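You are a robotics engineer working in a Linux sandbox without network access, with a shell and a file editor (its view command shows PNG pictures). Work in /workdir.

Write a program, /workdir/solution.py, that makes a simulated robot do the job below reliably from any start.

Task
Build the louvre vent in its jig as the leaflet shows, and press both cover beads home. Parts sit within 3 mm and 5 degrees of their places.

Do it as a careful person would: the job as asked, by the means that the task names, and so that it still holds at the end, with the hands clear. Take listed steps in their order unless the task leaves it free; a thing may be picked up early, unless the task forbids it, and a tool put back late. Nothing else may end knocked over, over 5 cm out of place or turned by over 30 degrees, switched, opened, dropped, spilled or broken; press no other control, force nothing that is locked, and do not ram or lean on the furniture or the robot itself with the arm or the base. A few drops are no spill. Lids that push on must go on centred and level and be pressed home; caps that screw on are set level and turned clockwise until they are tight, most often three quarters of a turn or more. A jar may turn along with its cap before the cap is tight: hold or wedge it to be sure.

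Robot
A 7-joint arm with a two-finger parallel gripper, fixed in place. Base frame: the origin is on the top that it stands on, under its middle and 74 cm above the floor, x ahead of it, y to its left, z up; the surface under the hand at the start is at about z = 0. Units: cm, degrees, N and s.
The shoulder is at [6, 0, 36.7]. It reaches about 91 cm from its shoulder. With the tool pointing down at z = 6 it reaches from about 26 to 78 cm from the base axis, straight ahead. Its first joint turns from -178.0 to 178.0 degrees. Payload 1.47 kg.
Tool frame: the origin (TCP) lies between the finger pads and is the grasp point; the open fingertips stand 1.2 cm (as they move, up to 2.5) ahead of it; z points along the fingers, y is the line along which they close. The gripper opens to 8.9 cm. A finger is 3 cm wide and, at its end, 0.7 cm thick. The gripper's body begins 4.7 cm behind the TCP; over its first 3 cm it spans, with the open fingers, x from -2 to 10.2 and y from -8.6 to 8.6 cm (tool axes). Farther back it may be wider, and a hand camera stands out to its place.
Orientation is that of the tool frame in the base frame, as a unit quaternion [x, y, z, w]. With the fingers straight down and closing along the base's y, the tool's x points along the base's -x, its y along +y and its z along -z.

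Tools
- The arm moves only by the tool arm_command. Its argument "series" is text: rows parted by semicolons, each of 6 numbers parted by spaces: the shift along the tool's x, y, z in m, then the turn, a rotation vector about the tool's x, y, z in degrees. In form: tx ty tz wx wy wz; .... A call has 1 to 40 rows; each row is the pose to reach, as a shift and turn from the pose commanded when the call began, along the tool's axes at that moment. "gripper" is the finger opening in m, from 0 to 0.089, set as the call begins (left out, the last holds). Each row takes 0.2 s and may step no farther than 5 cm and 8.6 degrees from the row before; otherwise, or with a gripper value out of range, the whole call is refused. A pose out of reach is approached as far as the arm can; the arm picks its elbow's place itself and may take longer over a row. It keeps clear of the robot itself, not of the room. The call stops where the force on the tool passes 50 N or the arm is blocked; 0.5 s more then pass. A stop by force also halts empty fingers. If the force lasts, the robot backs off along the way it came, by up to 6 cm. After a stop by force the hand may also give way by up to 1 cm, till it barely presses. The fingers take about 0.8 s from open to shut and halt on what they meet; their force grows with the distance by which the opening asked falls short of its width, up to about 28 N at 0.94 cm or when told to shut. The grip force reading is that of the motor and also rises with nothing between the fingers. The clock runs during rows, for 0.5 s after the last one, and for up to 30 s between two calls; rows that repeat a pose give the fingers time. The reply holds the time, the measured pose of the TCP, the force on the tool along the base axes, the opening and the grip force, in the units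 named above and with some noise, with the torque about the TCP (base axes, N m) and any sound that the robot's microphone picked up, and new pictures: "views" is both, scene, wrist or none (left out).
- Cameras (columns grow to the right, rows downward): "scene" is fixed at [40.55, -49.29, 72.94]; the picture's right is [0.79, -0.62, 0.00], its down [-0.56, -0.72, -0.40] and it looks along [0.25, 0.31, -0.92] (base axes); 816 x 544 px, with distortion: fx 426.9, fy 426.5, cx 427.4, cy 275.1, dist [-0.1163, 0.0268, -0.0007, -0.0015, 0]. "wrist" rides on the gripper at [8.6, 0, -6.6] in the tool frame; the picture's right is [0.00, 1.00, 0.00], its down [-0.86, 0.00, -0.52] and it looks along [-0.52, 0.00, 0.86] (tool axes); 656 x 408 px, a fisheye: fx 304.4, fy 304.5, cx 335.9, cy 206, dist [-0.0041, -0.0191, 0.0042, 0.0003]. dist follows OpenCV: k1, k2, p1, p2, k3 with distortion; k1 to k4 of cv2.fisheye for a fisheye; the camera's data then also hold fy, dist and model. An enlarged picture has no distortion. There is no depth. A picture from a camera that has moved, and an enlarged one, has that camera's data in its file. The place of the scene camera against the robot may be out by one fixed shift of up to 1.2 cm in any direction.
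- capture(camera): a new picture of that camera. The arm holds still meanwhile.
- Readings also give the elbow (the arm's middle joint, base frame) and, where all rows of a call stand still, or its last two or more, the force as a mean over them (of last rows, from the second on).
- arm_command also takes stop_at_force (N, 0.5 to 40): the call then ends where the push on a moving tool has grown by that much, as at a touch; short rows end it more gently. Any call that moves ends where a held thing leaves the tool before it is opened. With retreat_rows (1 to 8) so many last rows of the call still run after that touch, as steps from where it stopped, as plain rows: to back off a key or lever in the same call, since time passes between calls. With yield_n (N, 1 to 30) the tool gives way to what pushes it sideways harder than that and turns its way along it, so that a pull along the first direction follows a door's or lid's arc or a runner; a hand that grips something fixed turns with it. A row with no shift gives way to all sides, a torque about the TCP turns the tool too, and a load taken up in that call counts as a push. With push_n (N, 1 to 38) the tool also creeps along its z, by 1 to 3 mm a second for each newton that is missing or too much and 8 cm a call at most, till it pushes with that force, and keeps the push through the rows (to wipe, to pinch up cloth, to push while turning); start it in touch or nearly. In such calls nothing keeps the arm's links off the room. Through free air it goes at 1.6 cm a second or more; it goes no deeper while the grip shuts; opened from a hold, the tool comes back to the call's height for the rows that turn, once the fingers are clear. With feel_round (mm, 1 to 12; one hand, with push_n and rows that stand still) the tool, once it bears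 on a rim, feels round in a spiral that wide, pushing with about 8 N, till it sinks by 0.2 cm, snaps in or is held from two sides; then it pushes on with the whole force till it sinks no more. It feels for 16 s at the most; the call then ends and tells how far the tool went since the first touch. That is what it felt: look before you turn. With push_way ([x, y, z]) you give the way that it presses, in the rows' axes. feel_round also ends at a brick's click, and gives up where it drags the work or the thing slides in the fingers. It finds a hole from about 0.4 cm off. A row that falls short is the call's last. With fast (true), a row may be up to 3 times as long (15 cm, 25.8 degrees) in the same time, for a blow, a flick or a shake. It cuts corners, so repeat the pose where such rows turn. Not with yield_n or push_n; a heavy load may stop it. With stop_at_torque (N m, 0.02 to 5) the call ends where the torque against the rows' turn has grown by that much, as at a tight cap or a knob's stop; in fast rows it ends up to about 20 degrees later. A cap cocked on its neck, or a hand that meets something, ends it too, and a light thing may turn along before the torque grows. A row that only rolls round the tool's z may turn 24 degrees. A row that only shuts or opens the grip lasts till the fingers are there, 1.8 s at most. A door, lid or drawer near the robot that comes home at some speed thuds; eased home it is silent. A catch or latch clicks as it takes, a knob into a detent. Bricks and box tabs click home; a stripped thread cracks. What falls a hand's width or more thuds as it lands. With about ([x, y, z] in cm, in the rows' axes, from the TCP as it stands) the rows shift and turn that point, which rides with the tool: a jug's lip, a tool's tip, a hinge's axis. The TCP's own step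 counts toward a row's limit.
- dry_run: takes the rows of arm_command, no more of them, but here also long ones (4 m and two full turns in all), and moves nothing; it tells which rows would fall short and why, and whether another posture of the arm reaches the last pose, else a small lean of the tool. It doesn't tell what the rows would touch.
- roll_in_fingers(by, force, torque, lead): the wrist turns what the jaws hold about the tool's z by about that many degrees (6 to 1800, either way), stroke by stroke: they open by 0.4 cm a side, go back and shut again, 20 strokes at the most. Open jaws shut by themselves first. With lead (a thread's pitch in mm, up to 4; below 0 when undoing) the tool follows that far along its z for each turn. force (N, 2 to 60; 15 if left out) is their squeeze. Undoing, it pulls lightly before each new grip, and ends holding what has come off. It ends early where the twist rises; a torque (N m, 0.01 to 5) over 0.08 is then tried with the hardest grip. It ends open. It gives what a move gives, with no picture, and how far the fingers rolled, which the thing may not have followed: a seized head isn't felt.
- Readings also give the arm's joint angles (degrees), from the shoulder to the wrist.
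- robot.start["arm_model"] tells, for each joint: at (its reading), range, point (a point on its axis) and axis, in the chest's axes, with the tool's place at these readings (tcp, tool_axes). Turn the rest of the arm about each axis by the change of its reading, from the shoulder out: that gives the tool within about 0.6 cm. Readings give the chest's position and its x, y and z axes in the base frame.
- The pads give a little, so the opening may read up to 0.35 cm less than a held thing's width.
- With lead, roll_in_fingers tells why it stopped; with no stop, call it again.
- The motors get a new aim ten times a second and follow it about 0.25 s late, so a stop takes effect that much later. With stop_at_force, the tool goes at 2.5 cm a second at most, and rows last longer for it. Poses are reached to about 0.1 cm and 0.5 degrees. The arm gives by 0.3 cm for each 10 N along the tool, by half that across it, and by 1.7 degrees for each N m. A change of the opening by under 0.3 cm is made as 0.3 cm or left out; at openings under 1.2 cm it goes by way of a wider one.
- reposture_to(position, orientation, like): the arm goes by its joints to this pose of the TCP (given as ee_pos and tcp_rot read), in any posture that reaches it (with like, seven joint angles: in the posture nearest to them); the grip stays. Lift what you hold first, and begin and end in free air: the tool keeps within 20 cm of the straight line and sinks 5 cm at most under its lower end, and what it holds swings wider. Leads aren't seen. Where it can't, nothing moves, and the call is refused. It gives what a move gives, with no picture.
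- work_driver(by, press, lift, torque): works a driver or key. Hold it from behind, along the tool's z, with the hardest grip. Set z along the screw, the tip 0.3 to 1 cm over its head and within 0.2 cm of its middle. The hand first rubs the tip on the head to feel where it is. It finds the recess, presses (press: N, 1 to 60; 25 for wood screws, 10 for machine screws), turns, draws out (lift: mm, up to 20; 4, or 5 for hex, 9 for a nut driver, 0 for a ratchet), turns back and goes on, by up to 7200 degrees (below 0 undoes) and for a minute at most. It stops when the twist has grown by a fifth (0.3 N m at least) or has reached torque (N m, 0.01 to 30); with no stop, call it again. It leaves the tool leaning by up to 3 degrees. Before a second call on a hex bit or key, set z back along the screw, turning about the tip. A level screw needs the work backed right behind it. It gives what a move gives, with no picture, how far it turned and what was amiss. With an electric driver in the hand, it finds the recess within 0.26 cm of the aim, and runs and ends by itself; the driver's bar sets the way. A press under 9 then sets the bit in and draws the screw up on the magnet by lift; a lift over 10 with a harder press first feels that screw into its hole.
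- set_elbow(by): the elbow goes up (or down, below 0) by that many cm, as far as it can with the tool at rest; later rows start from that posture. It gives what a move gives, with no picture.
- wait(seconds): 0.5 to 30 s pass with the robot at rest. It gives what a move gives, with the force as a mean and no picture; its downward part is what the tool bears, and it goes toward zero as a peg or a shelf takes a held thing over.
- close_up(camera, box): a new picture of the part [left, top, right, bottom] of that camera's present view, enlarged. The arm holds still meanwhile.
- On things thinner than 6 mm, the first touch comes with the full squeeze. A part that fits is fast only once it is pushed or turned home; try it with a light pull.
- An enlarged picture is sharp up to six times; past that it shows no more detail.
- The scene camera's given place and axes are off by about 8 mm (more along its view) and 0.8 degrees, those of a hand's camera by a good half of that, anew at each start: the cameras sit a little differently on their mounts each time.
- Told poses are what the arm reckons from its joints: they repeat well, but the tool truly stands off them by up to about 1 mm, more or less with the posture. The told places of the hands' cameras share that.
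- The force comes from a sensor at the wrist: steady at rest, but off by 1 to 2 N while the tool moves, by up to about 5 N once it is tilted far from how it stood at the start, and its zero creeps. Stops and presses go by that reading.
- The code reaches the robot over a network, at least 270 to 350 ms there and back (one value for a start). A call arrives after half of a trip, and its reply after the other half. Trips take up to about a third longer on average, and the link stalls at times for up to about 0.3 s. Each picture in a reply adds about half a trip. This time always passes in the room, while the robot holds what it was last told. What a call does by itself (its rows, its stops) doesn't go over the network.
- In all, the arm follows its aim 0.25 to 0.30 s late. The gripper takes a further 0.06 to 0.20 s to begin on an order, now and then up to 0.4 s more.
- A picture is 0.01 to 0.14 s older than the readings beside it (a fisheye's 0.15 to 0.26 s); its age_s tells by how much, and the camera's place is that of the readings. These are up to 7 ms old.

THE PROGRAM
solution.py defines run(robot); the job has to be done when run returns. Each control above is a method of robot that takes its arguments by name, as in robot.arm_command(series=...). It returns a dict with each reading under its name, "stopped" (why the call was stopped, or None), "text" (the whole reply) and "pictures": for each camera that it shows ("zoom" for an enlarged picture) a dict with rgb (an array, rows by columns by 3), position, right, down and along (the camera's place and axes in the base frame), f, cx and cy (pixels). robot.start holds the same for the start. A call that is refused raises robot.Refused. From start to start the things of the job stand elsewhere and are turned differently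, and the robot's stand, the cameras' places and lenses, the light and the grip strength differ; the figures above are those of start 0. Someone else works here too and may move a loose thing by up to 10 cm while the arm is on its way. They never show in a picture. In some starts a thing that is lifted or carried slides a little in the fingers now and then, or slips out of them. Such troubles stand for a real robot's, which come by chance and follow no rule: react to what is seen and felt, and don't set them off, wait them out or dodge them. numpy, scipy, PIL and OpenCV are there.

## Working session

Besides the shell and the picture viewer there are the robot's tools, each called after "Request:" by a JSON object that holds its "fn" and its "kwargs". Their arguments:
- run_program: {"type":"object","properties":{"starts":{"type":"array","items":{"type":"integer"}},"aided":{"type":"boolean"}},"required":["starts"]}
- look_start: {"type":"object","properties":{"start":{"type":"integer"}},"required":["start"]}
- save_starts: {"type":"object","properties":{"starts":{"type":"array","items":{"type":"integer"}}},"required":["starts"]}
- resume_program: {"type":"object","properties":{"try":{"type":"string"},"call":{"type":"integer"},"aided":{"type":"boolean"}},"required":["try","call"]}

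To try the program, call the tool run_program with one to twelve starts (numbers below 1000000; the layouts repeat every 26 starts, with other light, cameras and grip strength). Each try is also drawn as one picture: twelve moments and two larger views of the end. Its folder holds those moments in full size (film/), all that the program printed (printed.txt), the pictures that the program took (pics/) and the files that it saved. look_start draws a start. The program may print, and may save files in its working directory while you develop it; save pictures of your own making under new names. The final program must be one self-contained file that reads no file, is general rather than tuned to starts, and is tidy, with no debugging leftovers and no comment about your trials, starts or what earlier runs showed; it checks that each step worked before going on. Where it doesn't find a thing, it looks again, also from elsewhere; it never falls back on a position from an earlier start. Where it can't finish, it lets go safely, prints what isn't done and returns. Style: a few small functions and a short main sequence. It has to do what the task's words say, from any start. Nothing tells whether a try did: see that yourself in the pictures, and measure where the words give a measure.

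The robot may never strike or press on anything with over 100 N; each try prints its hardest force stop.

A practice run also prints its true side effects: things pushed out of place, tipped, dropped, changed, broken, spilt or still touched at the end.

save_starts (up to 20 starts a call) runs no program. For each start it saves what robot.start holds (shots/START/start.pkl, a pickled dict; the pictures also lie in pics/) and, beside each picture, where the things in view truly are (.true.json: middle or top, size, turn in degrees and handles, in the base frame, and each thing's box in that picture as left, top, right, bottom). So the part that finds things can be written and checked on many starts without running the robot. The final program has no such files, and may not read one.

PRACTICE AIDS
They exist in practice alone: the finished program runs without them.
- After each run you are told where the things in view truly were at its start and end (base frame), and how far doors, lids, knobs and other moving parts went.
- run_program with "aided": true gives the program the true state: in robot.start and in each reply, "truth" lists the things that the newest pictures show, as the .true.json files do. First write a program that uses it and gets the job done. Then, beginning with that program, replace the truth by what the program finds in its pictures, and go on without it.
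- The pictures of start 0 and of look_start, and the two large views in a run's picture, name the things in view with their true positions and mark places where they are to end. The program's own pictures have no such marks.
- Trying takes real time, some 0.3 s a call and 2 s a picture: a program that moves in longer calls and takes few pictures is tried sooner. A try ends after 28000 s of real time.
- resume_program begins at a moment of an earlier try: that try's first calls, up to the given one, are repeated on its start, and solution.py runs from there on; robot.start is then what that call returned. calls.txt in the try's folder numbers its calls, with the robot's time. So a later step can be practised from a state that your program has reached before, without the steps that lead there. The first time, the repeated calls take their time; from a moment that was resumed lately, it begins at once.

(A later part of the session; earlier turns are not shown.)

```bash
cd /workdir; mkdir -p src
cat > src/00_head.py <<'E'
"""Builds the louvre vent in its jig: two sides, two ends, six slats, two cover beads.

Lengths are in cm, angles in degrees, poses are 4x4 matrices. The jig's frame has x to the
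right (toward the slat rack), y away from the robot and z up. A part's frame lies in the
middle of its top face, with x along it and y across it.
"""
from itertools import product

import cv2
import numpy as np
from scipy.spatial import ConvexHull
from scipy.spatial.transform import Rotation

inv = np.linalg.inv
norm = np.linalg.norm


class Trouble(Exception):
    """A step did not work out."""


# ---------------------------------------------------------------- frames

def shift(x=0.0, y=0.0, z=0.0):
    pose = np.eye(4)
    pose[:3, 3] = x, y, z
    return pose


def turn(x=0.0, y=0.0, z=0.0):
    """The rotation by the vector (x, y, z)."""
    pose = np.eye(4)
    pose[:3, :3] = Rotation.from_rotvec([x, y, z], degrees=True).as_matrix()
    return pose


def offset(six):
    return shift(*six[:3]) @ turn(*six[3:])


def difference(a, b):
    """The shift and rotation vector that lead from pose a to pose b, in a's axes."""
    d = inv(a) @ b
    return np.r_[d[:3, 3], Rotation.from_matrix(d[:3, :3]).as_rotvec(degrees=True)]


def between(a, b, spacing):
    """Poses on the straight way from a to b, b included."""
    d = difference(a, b)
    n = int(max(1, np.ceil(norm(d[:3]) / spacing), np.ceil(norm(d[3:]) / 8)))
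    return [a @ offset(d * k / n) for k in range(1, n + 1)]


def apply(pose, points):
    return np.asarray(points) @ pose[:3, :3].T + pose[:3, 3]


def heading(pose):
    return np.degrees(np.arctan2(pose[1, 0], pose[0, 0]))


# ---------------------------------------------------------------- boxes

def box(x0, x1, y0, y1, z0, z1):
    """A box as the pose of its middle and its half sizes."""
    low, high = np.array([x0, y0, z0]), np.array([x1, y1, z1])
    return shift(*(low + high) / 2), abs(high - low) / 2


def moved(pose, boxes, grow=0.0):
    return [(pose @ middle, half + grow) for middle, half in boxes]


def skin(boxes, spacing):
    """Points all over the faces of boxes."""
    points = []
    for middle, half in boxes:
        axes = [np.linspace(-1, 1, 1 + int(np.ceil(2 * h / spacing))) for h in half]
        grid = np.stack(np.meshgrid(*axes), -1).reshape(-1, 3)
        points.append(apply(middle, grid[abs(grid).max(1) == 1] * half))
    return np.vstack(points)


def clearance(points, boxes):
    """The least distance from the points to the boxes; below 0 inside one."""
    points = points.reshape(-1, 3)
    low, high, least = points.min(0), points.max(0), 10.0
    for middle, half in boxes:
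        span = abs(middle[:3, :3]) @ half
        if np.maximum(low - middle[:3, 3] - span, middle[:3, 3] - span - high).max() < least:
            out = abs((points - middle[:3, 3]) @ middle[:3, :3]) - half
            gap = norm(np.maximum(out, 0), axis=1) + np.minimum(out.max(1), 0)
            least = min(least, gap.min())
    return least


def hidden(eye, points, boxes):
    """Which of the points lie behind or in one of the boxes, as seen from the eye."""
    behind = np.zeros(len(points), bool)
    for middle, half in boxes:
        start = (eye - middle[:3, 3]) @ middle[:3, :3]
        ray = (points - eye) @ middle[:3, :3] + 1e-9
        a, b = (-half - start) / ray, (half - start) / ray
        enter, leave = np.minimum(a, b).max(1), np.maximum(a, b).min(1)
        behind |= (enter < leave) & (enter < 1) & (enter > 0)
    return behind
E
cat > src/20_arm.py <<'E'


# ---------------------------------------------------------------- the robot's shape

DOWN = turn(x=180)
CAMERA = shift(8.6, 0, -6.6) @ turn(y=-31.05) @ turn(z=90)
SHOULDER = np.array([6.0, 0.0])
STAND = [box(-13.6, 13.6, -12.8, 21.8, 7, 10), box(-8, 8, -8, 8, 0, 7),
         box(-1, 12.5, -6.5, 6.5, 10, 28), box(-2, 14, -8, 8, 28, 44),
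         box(-13, -6, 14, 21, 10, 100)]
BENCH = box(-150, 150, -150, 150, -20, 0)


def fingertip(opening):
    """How far the fingertips stand ahead of the TCP."""
    return np.sqrt(36 - ((opening - 1.5) / 2) ** 2) - 3.53


def finger_boxes(opening):
    tip, pad = fingertip(opening), opening / 2
    steps = [(1.5, 0, 0.7, 1.8, 0), (1.5, 0, 1.3, 3.7, 1.8), (1.6, 0, 2.3, 5.2, 3.7),
             (1.6, 0, 3.4, 6.2, 5.2), (1.2, 0, 4.9, 8.5, 6.2)]
    return [box(-x, x, s * (pad + a), s * min(pad + b, 8.6), tip - back, tip - front)
            for x, a, b, back, front in steps for s in (-1, 1)]


def hand_boxes(opening):
    return finger_boxes(opening) + [
        box(-2.2, 2.2, -5.3, 5.3, -9, -4.7), box(-3.8, 3.8, -5.3, 5.3, -16, -9),
        box(-4.5, 4.5, -4.5, 4.5, -29, -16), box(-6.5, -2, -2, 2, -12, -6),
        box(7, 11, -2.3, 2.3, -10, -5.6), box(3, 8, -0.7, 0.7, -13.5, -9)]


# ---------------------------------------------------------------- kinematics

class Kinematics:
    """The arm's joints, for many postures at once."""

    def __init__(self, start):
        model, chest = start["arm_model"], np.array(start["chest position"])
        self.zero, self.range = np.array(model["at"]), np.array(model["range"])
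        self.points, axes = np.array(model["point"]) + chest, np.array(model["axis"])
        self.axes = axes / norm(axes, axis=1, keepdims=True)
        self.tool = shift(*(model["tcp"] + chest))
        self.tool[:3, :3] = Rotation.from_matrix(np.transpose(model["tool_axes"])).as_matrix()

    def forward(self, postures):
        """The tool's poses, and a point on and the direction of each joint's axis."""
        poses = np.tile(np.eye(4), (len(postures), 1, 1))
        points, axes = [], []
        for point, axis, angles in zip(self.points, self.axes, (postures - self.zero).T):
            points.append(poses[:, :3, :3] @ point + poses[:, :3, 3])
            axes.append(poses[:, :3, :3] @ axis)
            joint = np.tile(np.eye(4), (len(postures), 1, 1))
            joint[:, :3, :3] = Rotation.from_rotvec(np.outer(np.radians(angles), axis)).as_matrix()
            joint[:, :3, 3] = point - joint[:, :3, :3] @ point
            poses = poses @ joint
        return poses @ self.tool, np.stack(points, 1), np.stack(axes, 1)

    def solve(self, goals, postures, rounds=40):
        """Postures near the given ones that reach the goals, and how awkward each is."""
        low, high = self.range[:, 0] + 4, self.range[:, 1] - 4
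        postures = np.clip(postures, low, high)
        for _ in range(rounds):
            poses, points, axes = self.forward(postures)
            twist = Rotation.from_matrix(goals[:, :3, :3] @ poses[:, :3, :3].transpose(0, 2, 1))
            error = np.hstack([goals[:, :3, 3] - poses[:, :3, 3], 20 * twist.as_rotvec()])
            rates = np.concatenate([np.cross(axes, poses[:, None, :3, 3] - points), 20 * axes], 2)
            ease = np.clip(np.minimum(postures - low, high - postures) / 15, 0.05, 1)
            ease[:, 2] *= 0.3
            eased = rates * ease[..., None]
            step = eased @ np.linalg.solve(rates.transpose(0, 2, 1) @ eased + 0.5 * np.eye(6),
                                           error[..., None])
            step = np.degrees(step[..., 0])
            step *= np.minimum(1, 15 / (abs(step).max(1, keepdims=True) + 1e-9))
            postures = np.clip(postures + step, low, high)
        return postures, np.where(abs(error).max(1) < 0.05, self.awkwardness(postures), np.inf)

    def awkwardness(self, postures):
        """Grows near a joint's limit, a stretched elbow or a straight wrist."""
        room = np.minimum(postures - self.range[:, 0], self.range[:, 1] - postures)
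        return (np.clip(1 - room / 14, 0, 1).sum(1) * 3 + abs(postures[:, 2]) / 60
                + abs(postures[:, 4]) / 120 + np.clip((55 - postures[:, 3]) / 10, 0, 4)
                + np.clip(1 - abs(postures[:, 5]) / 14, 0, 1))

    def postures(self, goals):
        """For each goal a few elbow-up postures, with their awkwardness."""
        goals, seeds = np.array(goals), []
        for goal in goals:
            wrist = goal[:2, 3] - 24 * goal[:2, 2] - SHOULDER
            bearing = np.degrees(np.arctan2(wrist[1], wrist[0]))
            for twist in (0, -100, 100):
                roll = (bearing - heading(goal) - twist + 180) % 360 - 180
                seeds.append([bearing, 10, 0, 130, twist, 40, roll])
        postures, cost = self.solve(np.repeat(goals, 3, 0), np.array(seeds))
        return postures.reshape(-1, 3, 7), cost.reshape(-1, 3)

    def follow(self, posture, goals):
        """The postures along a way of the tool, or None where the arm cannot follow it."""
        postures = [posture]
        for goal in goals:
            found, cost = self.solve(goal[None], postures[-1][None], 15)
            if not np.isfinite(cost[0]):
                return None
            postures.append(found[0])
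        return np.array(postures)


# ---------------------------------------------------------------- moving the arm

class Arm:
    """The robot's controls, in terms of poses in the base frame."""

    def __init__(self, robot):
        self.robot, self.kinematics = robot, Kinematics(robot.start)
        self.note(robot.start)
        self.aim = self.tcp
        self.load = []

    def note(self, reply):
        self.tcp = shift(*reply["ee_pos"])
        self.tcp[:3, :3] = Rotation.from_quat(reply["tcp_rot"]).as_matrix()
        self.joints, self.opening = np.array(reply["joint angles"]), reply["gripper_width"]
        self.force, self.stopped = np.array(reply["ft_force"]), reply["stopped"]

    def rows(self, poses, **options):
        """Passes through the poses, one in each row; tells whether it got to the last."""
        for first in range(0, len(poses), 40):
            some = poses[first:first + 40]
            rows = [difference(self.aim, pose) / [100, 100, 100, 1, 1, 1] for pose in some]
            series = "; ".join(" ".join(f"{v:.6f}" for v in row) for row in rows)
            self.note(self.robot.arm_command(series=series, **options))
            self.aim = self.tcp if self.stopped else some[-1]
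            if self.stopped:
                return False
        return True

    def line(self, goals, spacing=2.0, **options):
        """Goes straight from goal to goal."""
        poses = [self.aim]
        for goal in goals:
            poses += between(poses[-1], goal, spacing)
        return self.rows(poses[1:] + poses[-1:], **options)

    def grip(self, opening):
        self.rows([self.aim] * 3, gripper=min(opening, 8.9) / 100)

    def rest(self):
        self.note(self.robot.wait(seconds=0.5))

    def room(self, postures, boxes, opening=None):
        """How much room the hand, its load and the forearm have in these postures."""
        poses, joints, _ = self.kinematics.forward(postures)
        hand = skin(hand_boxes(self.opening if opening is None else opening) + self.load, 2.5)
        forearm = joints[:, 5] + np.linspace(0, 0.8, 5)[:, None, None] * (joints[:, 3] - joints[:, 5])
        return min(clearance(np.array([apply(pose, hand) for pose in poses]), boxes),
                   clearance(forearm, boxes) - 5.5)

    def routes(self, posture):
        """Ways to a posture through joint space: direct, or by way of a raised hand."""
        def raised(q):
            return np.array([q[0] + q[2], -15, 0, 130, 0, 65, np.clip(q[6] + q[4], -165, 165)])
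        here, there = raised(self.joints), raised(posture)
        for via in ([], [(here + there) / 2], [here], [there], [here, there]):
            yield [self.joints] + via + [posture]

    def travel(self, goal, posture, boxes):
        """Swings the tool through free air to a goal, in the given posture."""
        ends = min(2.5, self.room(np.array([self.joints, posture]), boxes) - 0.3)
        ways = []
        for route in self.routes(posture):
            sweep = [np.linspace(a, b, 2 + int(abs(b - a).max() / 5)) for a, b in zip(route, route[1:])]
            ways.append((min(ends, self.room(np.vstack(sweep), boxes)), route))
            if ways[-1][0] >= ends:
                break
        room, route = max(ways, key=lambda way: way[0])
        if room < min(ends, 0.8):
            raise Trouble("there is no free way for the hand")
        stops = [q for a, b in zip(route, route[1:])
                 for q in np.linspace(a, b, 2 + int(abs(b[0] + b[2] - a[0] - a[2]) / 70))[1:]]
        for pose, stop in zip([*self.kinematics.forward(np.array(stops))[0][:-1], goal], stops):
            self.reposture(pose, stop)

    def reposture(self, goal, posture):
        quaternion = Rotation.from_matrix(goal[:3, :3]).as_quat()
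        try:
            self.note(self.robot.reposture_to(position=goal[:3, 3].tolist(), like=posture.tolist(),
                                              orientation=quaternion.tolist()))
        except self.robot.Refused as refusal:
            raise Trouble(f"the arm cannot get there ({refusal})")
        self.aim = self.tcp if self.stopped else goal
        if self.stopped:
            raise Trouble(f"the arm was stopped on its way ({self.stopped})")
E
cat > build.sh <<'E'
#!/bin/bash
cd /workdir; cat src/*.py "$@" > solution.py; python3 -c "import ast;ast.parse(open('solution.py').read())"
E
chmod +x build.sh
cat > dev/t_survey.py <<'E'

import pickle
def run(robot):
    arm=Arm(robot);log=[]
    obs=STAND+[BENCH]
    for az in np.arange(-105,106,30):
        goal=shift(6,0,0)@turn(z=az)@shift(36,0,42)@DOWN@turn(y=26)
        q,c=arm.kinematics.postures([goal]);k=c[0].argmin()
        arm.travel(goal,q[0,k],obs);arm.rest()
        r=robot.close_up(camera='wrist',box=[136,8,536,408])
        print(az,q[0,k].round(),arm.joints,difference(goal,arm.tcp).round(2))
        log.append((r['pictures']['zoom'],arm.tcp,arm.opening))
    pickle.dump(log,open('survey.pkl','wb'))
E
./build.sh dev/t_survey.py
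```

```text
(no output)
```

Request:
{"fn": "run_program", "kwargs": {"starts": [13]}}

```text
start 13: the program crashed; ended at 5 s after 4 calls; force stops 0; side effects: none; picture: runs/007_start13/film.png
truly, at the start (base frame, cm): louvre slat middle [40.0, -29.2, 2.5], turned -90.0 degrees; louvre slat middle [40.0, -32.7, 2.5], turned -90.0 degrees; louvre slat middle [40.0, -36.2, 2.5], turned -90.0 degrees; louvre slat middle [40.0, -39.7, 2.5], turned -90.0 degrees; louvre slat middle [40.0, -43.2, 2.5], turned -90.0 degrees; louvre slat middle [40.0, -46.7, 2.5], turned -90.0 degrees; louvre side middle [23.5, 9.1, 2.0], turned 11.0 degrees; louvre end middle [3.5, -26.1, 2.0], turned -101.0 degrees; louvre side middle [27.1, 19.0, 2.0], turned -4.0 degrees; louvre end middle [15.9, -36.5, 2.0], turned -167.0 degrees; cover bead middle [40.0, 26.3, 1.2], turned 0.0 degrees; cover bead middle [34.2, 37.4, 0.9], turned -176.0 degrees
truly, at the end (base frame, cm): louvre slat middle [40.0, -29.2, 2.5], turned -90.0 degrees; louvre slat middle [40.0, -32.7, 2.5], turned -90.0 degrees; louvre slat middle [40.0, -36.2, 2.5], turned -90.0 degrees; louvre slat middle [40.0, -39.7, 2.5], turned -90.0 degrees; louvre slat middle [40.0, -43.2, 2.5], turned -90.0 degrees; louvre slat middle [40.0, -46.7, 2.5], turned -90.0 degrees; louvre side middle [23.5, 9.1, 2.0], turned 11.0 degrees; louvre end middle [3.5, -26.1, 2.0], turned -101.0 degrees; louvre side middle [27.1, 19.0, 2.0], turned -4.0 degrees; louvre end middle [15.9, -36.5, 2.0], turned -167.0 degrees; cover bead middle [40.0, 26.3, 1.2], turned 0.0 degrees; cover bead middle [34.2, 37.4, 0.9], turned -176.0 degrees
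-105 [-105.  -44.    0.  148.   -0.   51.    0.] [-102.9  -44.5   -1.6  148.1   -1.8   50.4    1.6] [-0.02  0.    0.03  0.02  0.12  0.18]
Traceback (most recent call last):
  File "solution.py", line 293, in reposture
    self.note(self.robot.reposture_to(position=goal[:3, 3].tolist(), like=posture.tolist(),
              ~~~~~~~~~~~~~~~~~~~~~~~^^^^^^^^^^^^^^^^^^^^^^^^^^^^^^^^^^^^^^^^^^^^^^^^^^^^^^
Refused: it found no way there; nothing moved

During handling of the above exception, another exception occurred:

Traceback (most recent call last):
  File "solution.py", line 308, in run
    arm.travel(goal,q[0,k],obs);arm.rest()
    ~~~~~~~~~~^^^^^^^^^^^^^^^^^
  File "solution.py", line 288, in travel
    self.reposture(pose, stop)
    ~~~~~~~~~~~~~~^^^^^^^^^^^^
  File "solution.py", line 296, in reposture
    raise Trouble(f"the arm cannot get there ({refusal})")
<run_path>.Trouble: the arm cannot get there (it found no way there; nothing moved)
```

```bash
cd /workdir; python3 - <<'E'
import re
s=open('src/20_arm.py').read()
s=s.replace("""         box(-1, 12.5, -6.5, 6.5, 10, 28), box(-2, 14, -8, 8, 28, 44),
         box(-13, -6, 14, 21, 10, 100)]""","""         box(-1, 12.5, -6.5, 6.5, 10, 28), box(-2, 14, -8, 8, 28, 44), POLE]""")
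s=s.replace("STAND = [","POLE = box(-12.5, -6.5, 14.5, 20.5, 10, 100)\nSTAND = [")
s=s.replace("""                   clearance(forearm, boxes) - 5.5)""","""                   clearance(forearm, boxes) - 5.5, clearance(joints[:, 2], [POLE]) - 9)""")
open('src/20_arm.py','w').write(s)
s=open('dev/t_survey.py').read()
s=s.replace("shift(36,0,42)@DOWN@turn(y=26)","shift(42,0,41)@DOWN@turn(y=20)").replace("[136,8,536,408]","[111,0,561,408]").replace("np.arange(-105,106,30)","np.arange(-100,111,26)")
open('dev/t_survey.py','w').write(s)
E
./build.sh dev/t_survey.py
```

```text
(no output)
```

Request:
{"fn": "run_program", "kwargs": {"starts": [13]}}

```text
start 13: the program ran to its end; ended at 35 s after 27 calls; force stops 0; side effects: none; picture: runs/008_start13/film.png
truly, at the start (base frame, cm): louvre slat middle [40.0, -29.2, 2.5], turned -90.0 degrees; louvre slat middle [40.0, -32.7, 2.5], turned -90.0 degrees; louvre slat middle [40.0, -36.2, 2.5], turned -90.0 degrees; louvre slat middle [40.0, -39.7, 2.5], turned -90.0 degrees; louvre slat middle [40.0, -43.2, 2.5], turned -90.0 degrees; louvre slat middle [40.0, -46.7, 2.5], turned -90.0 degrees; louvre side middle [23.5, 9.1, 2.0], turned 11.0 degrees; louvre end middle [3.5, -26.1, 2.0], turned -101.0 degrees; louvre side middle [27.1, 19.0, 2.0], turned -4.0 degrees; louvre end middle [15.9, -36.5, 2.0], turned -167.0 degrees; cover bead middle [40.0, 26.3, 1.2], turned 0.0 degrees; cover bead middle [34.2, 37.4, 0.9], turned -176.0 degrees
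truly, at the end (base frame, cm): louvre slat middle [40.0, -29.2, 2.5], turned -90.0 degrees; louvre slat middle [40.0, -32.7, 2.5], turned -90.0 degrees; louvre slat middle [40.0, -36.2, 2.5], turned -90.0 degrees; louvre slat middle [40.0, -39.7, 2.5], turned -90.0 degrees; louvre slat middle [40.0, -43.2, 2.5], turned -90.0 degrees; louvre slat middle [40.0, -46.7, 2.5], turned -90.0 degrees; louvre side middle [23.5, 9.1, 2.0], turned 11.0 degrees; louvre end middle [3.5, -26.1, 2.0], turned -101.0 degrees; louvre side middle [27.1, 19.0, 2.0], turned -4.0 degrees; louvre end middle [15.9, -36.5, 2.0], turned -167.0 degrees; cover bead middle [40.0, 26.3, 1.2], turned 0.0 degrees; cover bead middle [34.2, 37.4, 0.9], turned -176.0 degrees
-100 [-100.  -27.    0.  135.   -0.   51.    0.] [-97.2 -26.8  -2.3 135.4  -1.8  51.4   1.6] [ 0.01  0.01 -0.05 -0.23 -0.03  0.09]
-74 [-74. -27.   0. 135.  -0.  51.   0.] [-7.400e+01 -2.690e+01 -1.000e-01  1.356e+02 -1.000e-01  5.110e+01
  0.000e+00] [-0.    0.06  0.01 -0.1   0.13 -0.11]
-48 [-48. -27.   0. 135.  -0.  51.   0.] [-47.  -26.9  -1.1 135.7  -0.5  51.1   0.4] [-0.05  0.12  0.02 -0.01  0.16  0.18]
-22 [-22. -27.  -0. 135.  -0.  51.  -0.] [-21.8 -26.8  -0.2 135.6  -0.4  51.2   0.2] [-0.03  0.09  0.03 -0.22 -0.02 -0.03]
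4 [  4. -27.  -0. 135.  -0.  51.  -0.] [ 3.600e+00 -2.680e+01  2.000e-01  1.354e+02  1.000e-01  5.140e+01
 -3.000e-01] [ 0.01  0.11 -0.06 -0.13  0.05  0.02]
30 [ 30. -27.  -0. 135.  -0.  51.  -0.] [ 2.920e+01 -2.710e+01  6.000e-01  1.358e+02  4.000e-01  5.100e+01
 -1.000e-01] [-0.04  0.05 -0.02 -0.07  0.15  0.19]
56 [ 56. -27.  -0. 135.  -0.  51.  -0.] [ 54.1 -26.9   1.5 135.7   1.1  51.   -1.1] [-0.01  0.11  0.05 -0.02  0.2  -0.1 ]
82 [ 82. -27.  -0. 135.  -0.  51.  -0.] [ 79.9 -26.9   1.7 135.7   1.4  51.2  -1.1] [-0.06  0.04  0.04  0.08  0.06  0.08]
108 [108. -27.  -0. 135.  -0.  51.  -0.] [104.9 -27.    2.6 135.7   1.7  51.2  -1.1] [-0.09  0.05 -0.01 -0.08  0.11  0.14]
```

```bash
cd /workdir && ls && cat src/00_head.py src/20_arm.py dev/t_survey.py build.sh
```

```text
build.sh
dev
pics
runs
shots
solution.py
src
start0
"""Builds the louvre vent in its jig: two sides, two ends, six slats, two cover beads.

Lengths are in cm, angles in degrees, poses are 4x4 matrices. The jig's frame has x to the
right (toward the slat rack), y away from the robot and z up. A part's frame lies in the
middle of its top face, with x along it and y across it.
"""
from itertools import product

import cv2
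import numpy as np
from scipy.spatial import ConvexHull
from scipy.spatial.transform import Rotation

inv = np.linalg.inv
norm = np.linalg.norm


class Trouble(Exception):
    """A step did not work out."""


# ---------------------------------------------------------------- frames

def shift(x=0.0, y=0.0, z=0.0):
    pose = np.eye(4)
    pose[:3, 3] = x, y, z
    return pose


def turn(x=0.0, y=0.0, z=0.0):
    """The rotation by the vector (x, y, z)."""
    pose = np.eye(4)
    pose[:3, :3] = Rotation.from_rotvec([x, y, z], degrees=True).as_matrix()
    return pose


def offset(six):
    return shift(*six[:3]) @ turn(*six[3:])


def difference(a, b):
    """The shift and rotation vector that lead from pose a to pose b, in a's axes."""
    d = inv(a) @ b
    return np.r_[d[:3, 3], Rotation.from_matrix(d[:3, :3]).as_rotvec(degrees=True)]


def between(a, b, spacing):
    """Poses on the straight way from a to b, b included."""
    d = difference(a, b)
    n = int(max(1, np.ceil(norm(d[:3]) / spacing), np.ceil(norm(d[3:]) / 8)))
    return [a @ offset(d * k / n) for k in range(1, n + 1)]


def apply(pose, points):
    return np.asarray(points) @ pose[:3, :3].T + pose[:3, 3]


def heading(pose):
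    return np.degrees(np.arctan2(pose[1, 0], pose[0, 0]))


# ---------------------------------------------------------------- boxes

def box(x0, x1, y0, y1, z0, z1):
    """A box as the pose of its middle and its half sizes."""
    low, high = np.array([x0, y0, z0]), np.array([x1, y1, z1])
    return shift(*(low + high) / 2), abs(high - low) / 2


def moved(pose, boxes, grow=0.0):
    return [(pose @ middle, half + grow) for middle, half in boxes]


def skin(boxes, spacing):
    """Points all over the faces of boxes."""
    points = []
    for middle, half in boxes:
        axes = [np.linspace(-1, 1, 1 + int(np.ceil(2 * h / spacing))) for h in half]
        grid = np.stack(np.meshgrid(*axes), -1).reshape(-1, 3)
        points.append(apply(middle, grid[abs(grid).max(1) == 1] * half))
    return np.vstack(points)


def clearance(points, boxes):
    """The least distance from the points to the boxes; below 0 inside one."""
    points = points.reshape(-1, 3)
    low, high, least = points.min(0), points.max(0), 10.0
    for middle, half in boxes:
        span = abs(middle[:3, :3]) @ half
        if np.maximum(low - middle[:3, 3] - span, middle[:3, 3] - span - high).max() < least:
            out = abs((points - middle[:3, 3]) @ middle[:3, :3]) - half
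            gap = norm(np.maximum(out, 0), axis=1) + np.minimum(out.max(1), 0)
            least = min(least, gap.min())
    return least


def hidden(eye, points, boxes):
    """Which of the points lie behind or in one of the boxes, as seen from the eye."""
    behind = np.zeros(len(points), bool)
    for middle, half in boxes:
        start = (eye - middle[:3, 3]) @ middle[:3, :3]
        ray = (points - eye) @ middle[:3, :3] + 1e-9
        a, b = (-half - start) / ray, (half - start) / ray
        enter, leave = np.minimum(a, b).max(1), np.maximum(a, b).min(1)
        behind |= (enter < leave) & (enter < 1) & (enter > 0)
    return behind


# ---------------------------------------------------------------- the robot's shape

DOWN = turn(x=180)
CAMERA = shift(8.6, 0, -6.6) @ turn(y=-31.05) @ turn(z=90)
SHOULDER = np.array([6.0, 0.0])
POLE = box(-12.5, -6.5, 14.5, 20.5, 10, 100)
STAND = [box(-13.6, 13.6, -12.8, 21.8, 7, 10), box(-8, 8, -8, 8, 0, 7),
         box(-1, 12.5, -6.5, 6.5, 10, 28), box(-2, 14, -8, 8, 28, 44), POLE]
BENCH = box(-150, 150, -150, 150, -20, 0)


def fingertip(opening):
    """How far the fingertips stand ahead of the TCP."""
    return np.sqrt(36 - ((opening - 1.5) / 2) ** 2) - 3.53


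def finger_boxes(opening):
    tip, pad = fingertip(opening), opening / 2
    steps = [(1.5, 0, 0.7, 1.8, 0), (1.5, 0, 1.3, 3.7, 1.8), (1.6, 0, 2.3, 5.2, 3.7),
             (1.6, 0, 3.4, 6.2, 5.2), (1.2, 0, 4.9, 8.5, 6.2)]
    return [box(-x, x, s * (pad + a), s * min(pad + b, 8.6), tip - back, tip - front)
            for x, a, b, back, front in steps for s in (-1, 1)]


def hand_boxes(opening):
    return finger_boxes(opening) + [
        box(-2.2, 2.2, -5.3, 5.3, -9, -4.7), box(-3.8, 3.8, -5.3, 5.3, -16, -9),
        box(-4.5, 4.5, -4.5, 4.5, -29, -16), box(-6.5, -2, -2, 2, -12, -6),
        box(7, 11, -2.3, 2.3, -10, -5.6), box(3, 8, -0.7, 0.7, -13.5, -9)]


# ---------------------------------------------------------------- kinematics

class Kinematics:
    """The arm's joints, for many postures at once."""

    def __init__(self, start):
        model, chest = start["arm_model"], np.array(start["chest position"])
        self.zero, self.range = np.array(model["at"]), np.array(model["range"])
        self.points, axes = np.array(model["point"]) + chest, np.array(model["axis"])
        self.axes = axes / norm(axes, axis=1, keepdims=True)
        self.tool = shift(*(model["tcp"] + chest))
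        self.tool[:3, :3] = Rotation.from_matrix(np.transpose(model["tool_axes"])).as_matrix()

    def forward(self, postures):
        """The tool's poses, and a point on and the direction of each joint's axis."""
        poses = np.tile(np.eye(4), (len(postures), 1, 1))
        points, axes = [], []
        for point, axis, angles in zip(self.points, self.axes, (postures - self.zero).T):
            points.append(poses[:, :3, :3] @ point + poses[:, :3, 3])
            axes.append(poses[:, :3, :3] @ axis)
            joint = np.tile(np.eye(4), (len(postures), 1, 1))
            joint[:, :3, :3] = Rotation.from_rotvec(np.outer(np.radians(angles), axis)).as_matrix()
            joint[:, :3, 3] = point - joint[:, :3, :3] @ point
            poses = poses @ joint
        return poses @ self.tool, np.stack(points, 1), np.stack(axes, 1)

    def solve(self, goals, postures, rounds=40):
        """Postures near the given ones that reach the goals, and how awkward each is."""
        low, high = self.range[:, 0] + 4, self.range[:, 1] - 4
        postures = np.clip(postures, low, high)
        for _ in range(rounds):
            poses, points, axes = self.forward(postures)
            twist = Rotation.from_matrix(goals[:, :3, :3] @ poses[:, :3, :3].transpose(0, 2, 1))
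            error = np.hstack([goals[:, :3, 3] - poses[:, :3, 3], 20 * twist.as_rotvec()])
            rates = np.concatenate([np.cross(axes, poses[:, None, :3, 3] - points), 20 * axes], 2)
            ease = np.clip(np.minimum(postures - low, high - postures) / 15, 0.05, 1)
            ease[:, 2] *= 0.3
            eased = rates * ease[..., None]
            step = eased @ np.linalg.solve(rates.transpose(0, 2, 1) @ eased + 0.5 * np.eye(6),
                                           error[..., None])
            step = np.degrees(step[..., 0])
            step *= np.minimum(1, 15 / (abs(step).max(1, keepdims=True) + 1e-9))
            postures = np.clip(postures + step, low, high)
        return postures, np.where(abs(error).max(1) < 0.05, self.awkwardness(postures), np.inf)

    def awkwardness(self, postures):
        """Grows near a joint's limit, a stretched elbow or a straight wrist."""
        room = np.minimum(postures - self.range[:, 0], self.range[:, 1] - postures)
        return (np.clip(1 - room / 14, 0, 1).sum(1) * 3 + abs(postures[:, 2]) / 60
                + abs(postures[:, 4]) / 120 + np.clip((55 - postures[:, 3]) / 10, 0, 4)
                + np.clip(1 - abs(postures[:, 5]) / 14, 0, 1))

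    def postures(self, goals):
        """For each goal a few elbow-up postures, with their awkwardness."""
        goals, seeds = np.array(goals), []
        for goal in goals:
            wrist = goal[:2, 3] - 24 * goal[:2, 2] - SHOULDER
            bearing = np.degrees(np.arctan2(wrist[1], wrist[0]))
            for twist in (0, -100, 100):
                roll = (bearing - heading(goal) - twist + 180) % 360 - 180
                seeds.append([bearing, 10, 0, 130, twist, 40, roll])
        postures, cost = self.solve(np.repeat(goals, 3, 0), np.array(seeds))
        return postures.reshape(-1, 3, 7), cost.reshape(-1, 3)

    def follow(self, posture, goals):
        """The postures along a way of the tool, or None where the arm cannot follow it."""
        postures = [posture]
        for goal in goals:
            found, cost = self.solve(goal[None], postures[-1][None], 15)
            if not np.isfinite(cost[0]):
                return None
            postures.append(found[0])
        return np.array(postures)


# ---------------------------------------------------------------- moving the arm

class Arm:
    """The robot's controls, in terms of poses in the base frame."""

    def __init__(self, robot):
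        self.robot, self.kinematics = robot, Kinematics(robot.start)
        self.note(robot.start)
        self.aim = self.tcp
        self.load = []

    def note(self, reply):
        self.tcp = shift(*reply["ee_pos"])
        self.tcp[:3, :3] = Rotation.from_quat(reply["tcp_rot"]).as_matrix()
        self.joints, self.opening = np.array(reply["joint angles"]), reply["gripper_width"]
        self.force, self.stopped = np.array(reply["ft_force"]), reply["stopped"]

    def rows(self, poses, **options):
        """Passes through the poses, one in each row; tells whether it got to the last."""
        for first in range(0, len(poses), 40):
            some = poses[first:first + 40]
            rows = [difference(self.aim, pose) / [100, 100, 100, 1, 1, 1] for pose in some]
            series = "; ".join(" ".join(f"{v:.6f}" for v in row) for row in rows)
            self.note(self.robot.arm_command(series=series, **options))
            self.aim = self.tcp if self.stopped else some[-1]
            if self.stopped:
                return False
        return True

    def line(self, goals, spacing=2.0, **options):
        """Goes straight from goal to goal."""
        poses = [self.aim]
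        for goal in goals:
            poses += between(poses[-1], goal, spacing)
        return self.rows(poses[1:] + poses[-1:], **options)

    def grip(self, opening):
        self.rows([self.aim] * 3, gripper=min(opening, 8.9) / 100)

    def rest(self):
        self.note(self.robot.wait(seconds=0.5))

    def room(self, postures, boxes, opening=None):
        """How much room the hand, its load and the forearm have in these postures."""
        poses, joints, _ = self.kinematics.forward(postures)
        hand = skin(hand_boxes(self.opening if opening is None else opening) + self.load, 2.5)
        forearm = joints[:, 5] + np.linspace(0, 0.8, 5)[:, None, None] * (joints[:, 3] - joints[:, 5])
        return min(clearance(np.array([apply(pose, hand) for pose in poses]), boxes),
                   clearance(forearm, boxes) - 5.5, clearance(joints[:, 2], [POLE]) - 9)

    def routes(self, posture):
        """Ways to a posture through joint space: direct, or by way of a raised hand."""
        def raised(q):
            return np.array([q[0] + q[2], -15, 0, 130, 0, 65, np.clip(q[6] + q[4], -165, 165)])
        here, there = raised(self.joints), raised(posture)
        for via in ([], [(here + there) / 2], [here], [there], [here, there]):
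            yield [self.joints] + via + [posture]

    def travel(self, goal, posture, boxes):
        """Swings the tool through free air to a goal, in the given posture."""
        ends = min(2.5, self.room(np.array([self.joints, posture]), boxes) - 0.3)
        ways = []
        for route in self.routes(posture):
            sweep = [np.linspace(a, b, 2 + int(abs(b - a).max() / 5)) for a, b in zip(route, route[1:])]
            ways.append((min(ends, self.room(np.vstack(sweep), boxes)), route))
            if ways[-1][0] >= ends:
                break
        room, route = max(ways, key=lambda way: way[0])
        if room < min(ends, 0.8):
            raise Trouble("there is no free way for the hand")
        stops = [q for a, b in zip(route, route[1:])
                 for q in np.linspace(a, b, 2 + int(abs(b[0] + b[2] - a[0] - a[2]) / 70))[1:]]
        for pose, stop in zip([*self.kinematics.forward(np.array(stops))[0][:-1], goal], stops):
            self.reposture(pose, stop)

    def reposture(self, goal, posture):
        quaternion = Rotation.from_matrix(goal[:3, :3]).as_quat()
        try:
            self.note(self.robot.reposture_to(position=goal[:3, 3].tolist(), like=posture.tolist(),
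                                              orientation=quaternion.tolist()))
        except self.robot.Refused as refusal:
            raise Trouble(f"the arm cannot get there ({refusal})")
        self.aim = self.tcp if self.stopped else goal
        if self.stopped:
            raise Trouble(f"the arm was stopped on its way ({self.stopped})")

import pickle
def run(robot):
    arm=Arm(robot);log=[]
    obs=STAND+[BENCH]
    for az in np.arange(-100,111,26):
        goal=shift(6,0,0)@turn(z=az)@shift(42,0,41)@DOWN@turn(y=20)
        q,c=arm.kinematics.postures([goal]);k=c[0].argmin()
        arm.travel(goal,q[0,k],obs);arm.rest()
        r=robot.close_up(camera='wrist',box=[111,0,561,408])
        print(az,q[0,k].round(),arm.joints,difference(goal,arm.tcp).round(2))
        log.append((r['pictures']['zoom'],arm.tcp,arm.opening))
    pickle.dump(log,open('survey.pkl','wb'))
#!/bin/bash
cd /workdir; cat src/*.py "$@" > solution.py; python3 -c "import ast;ast.parse(open('solution.py').read())"
```

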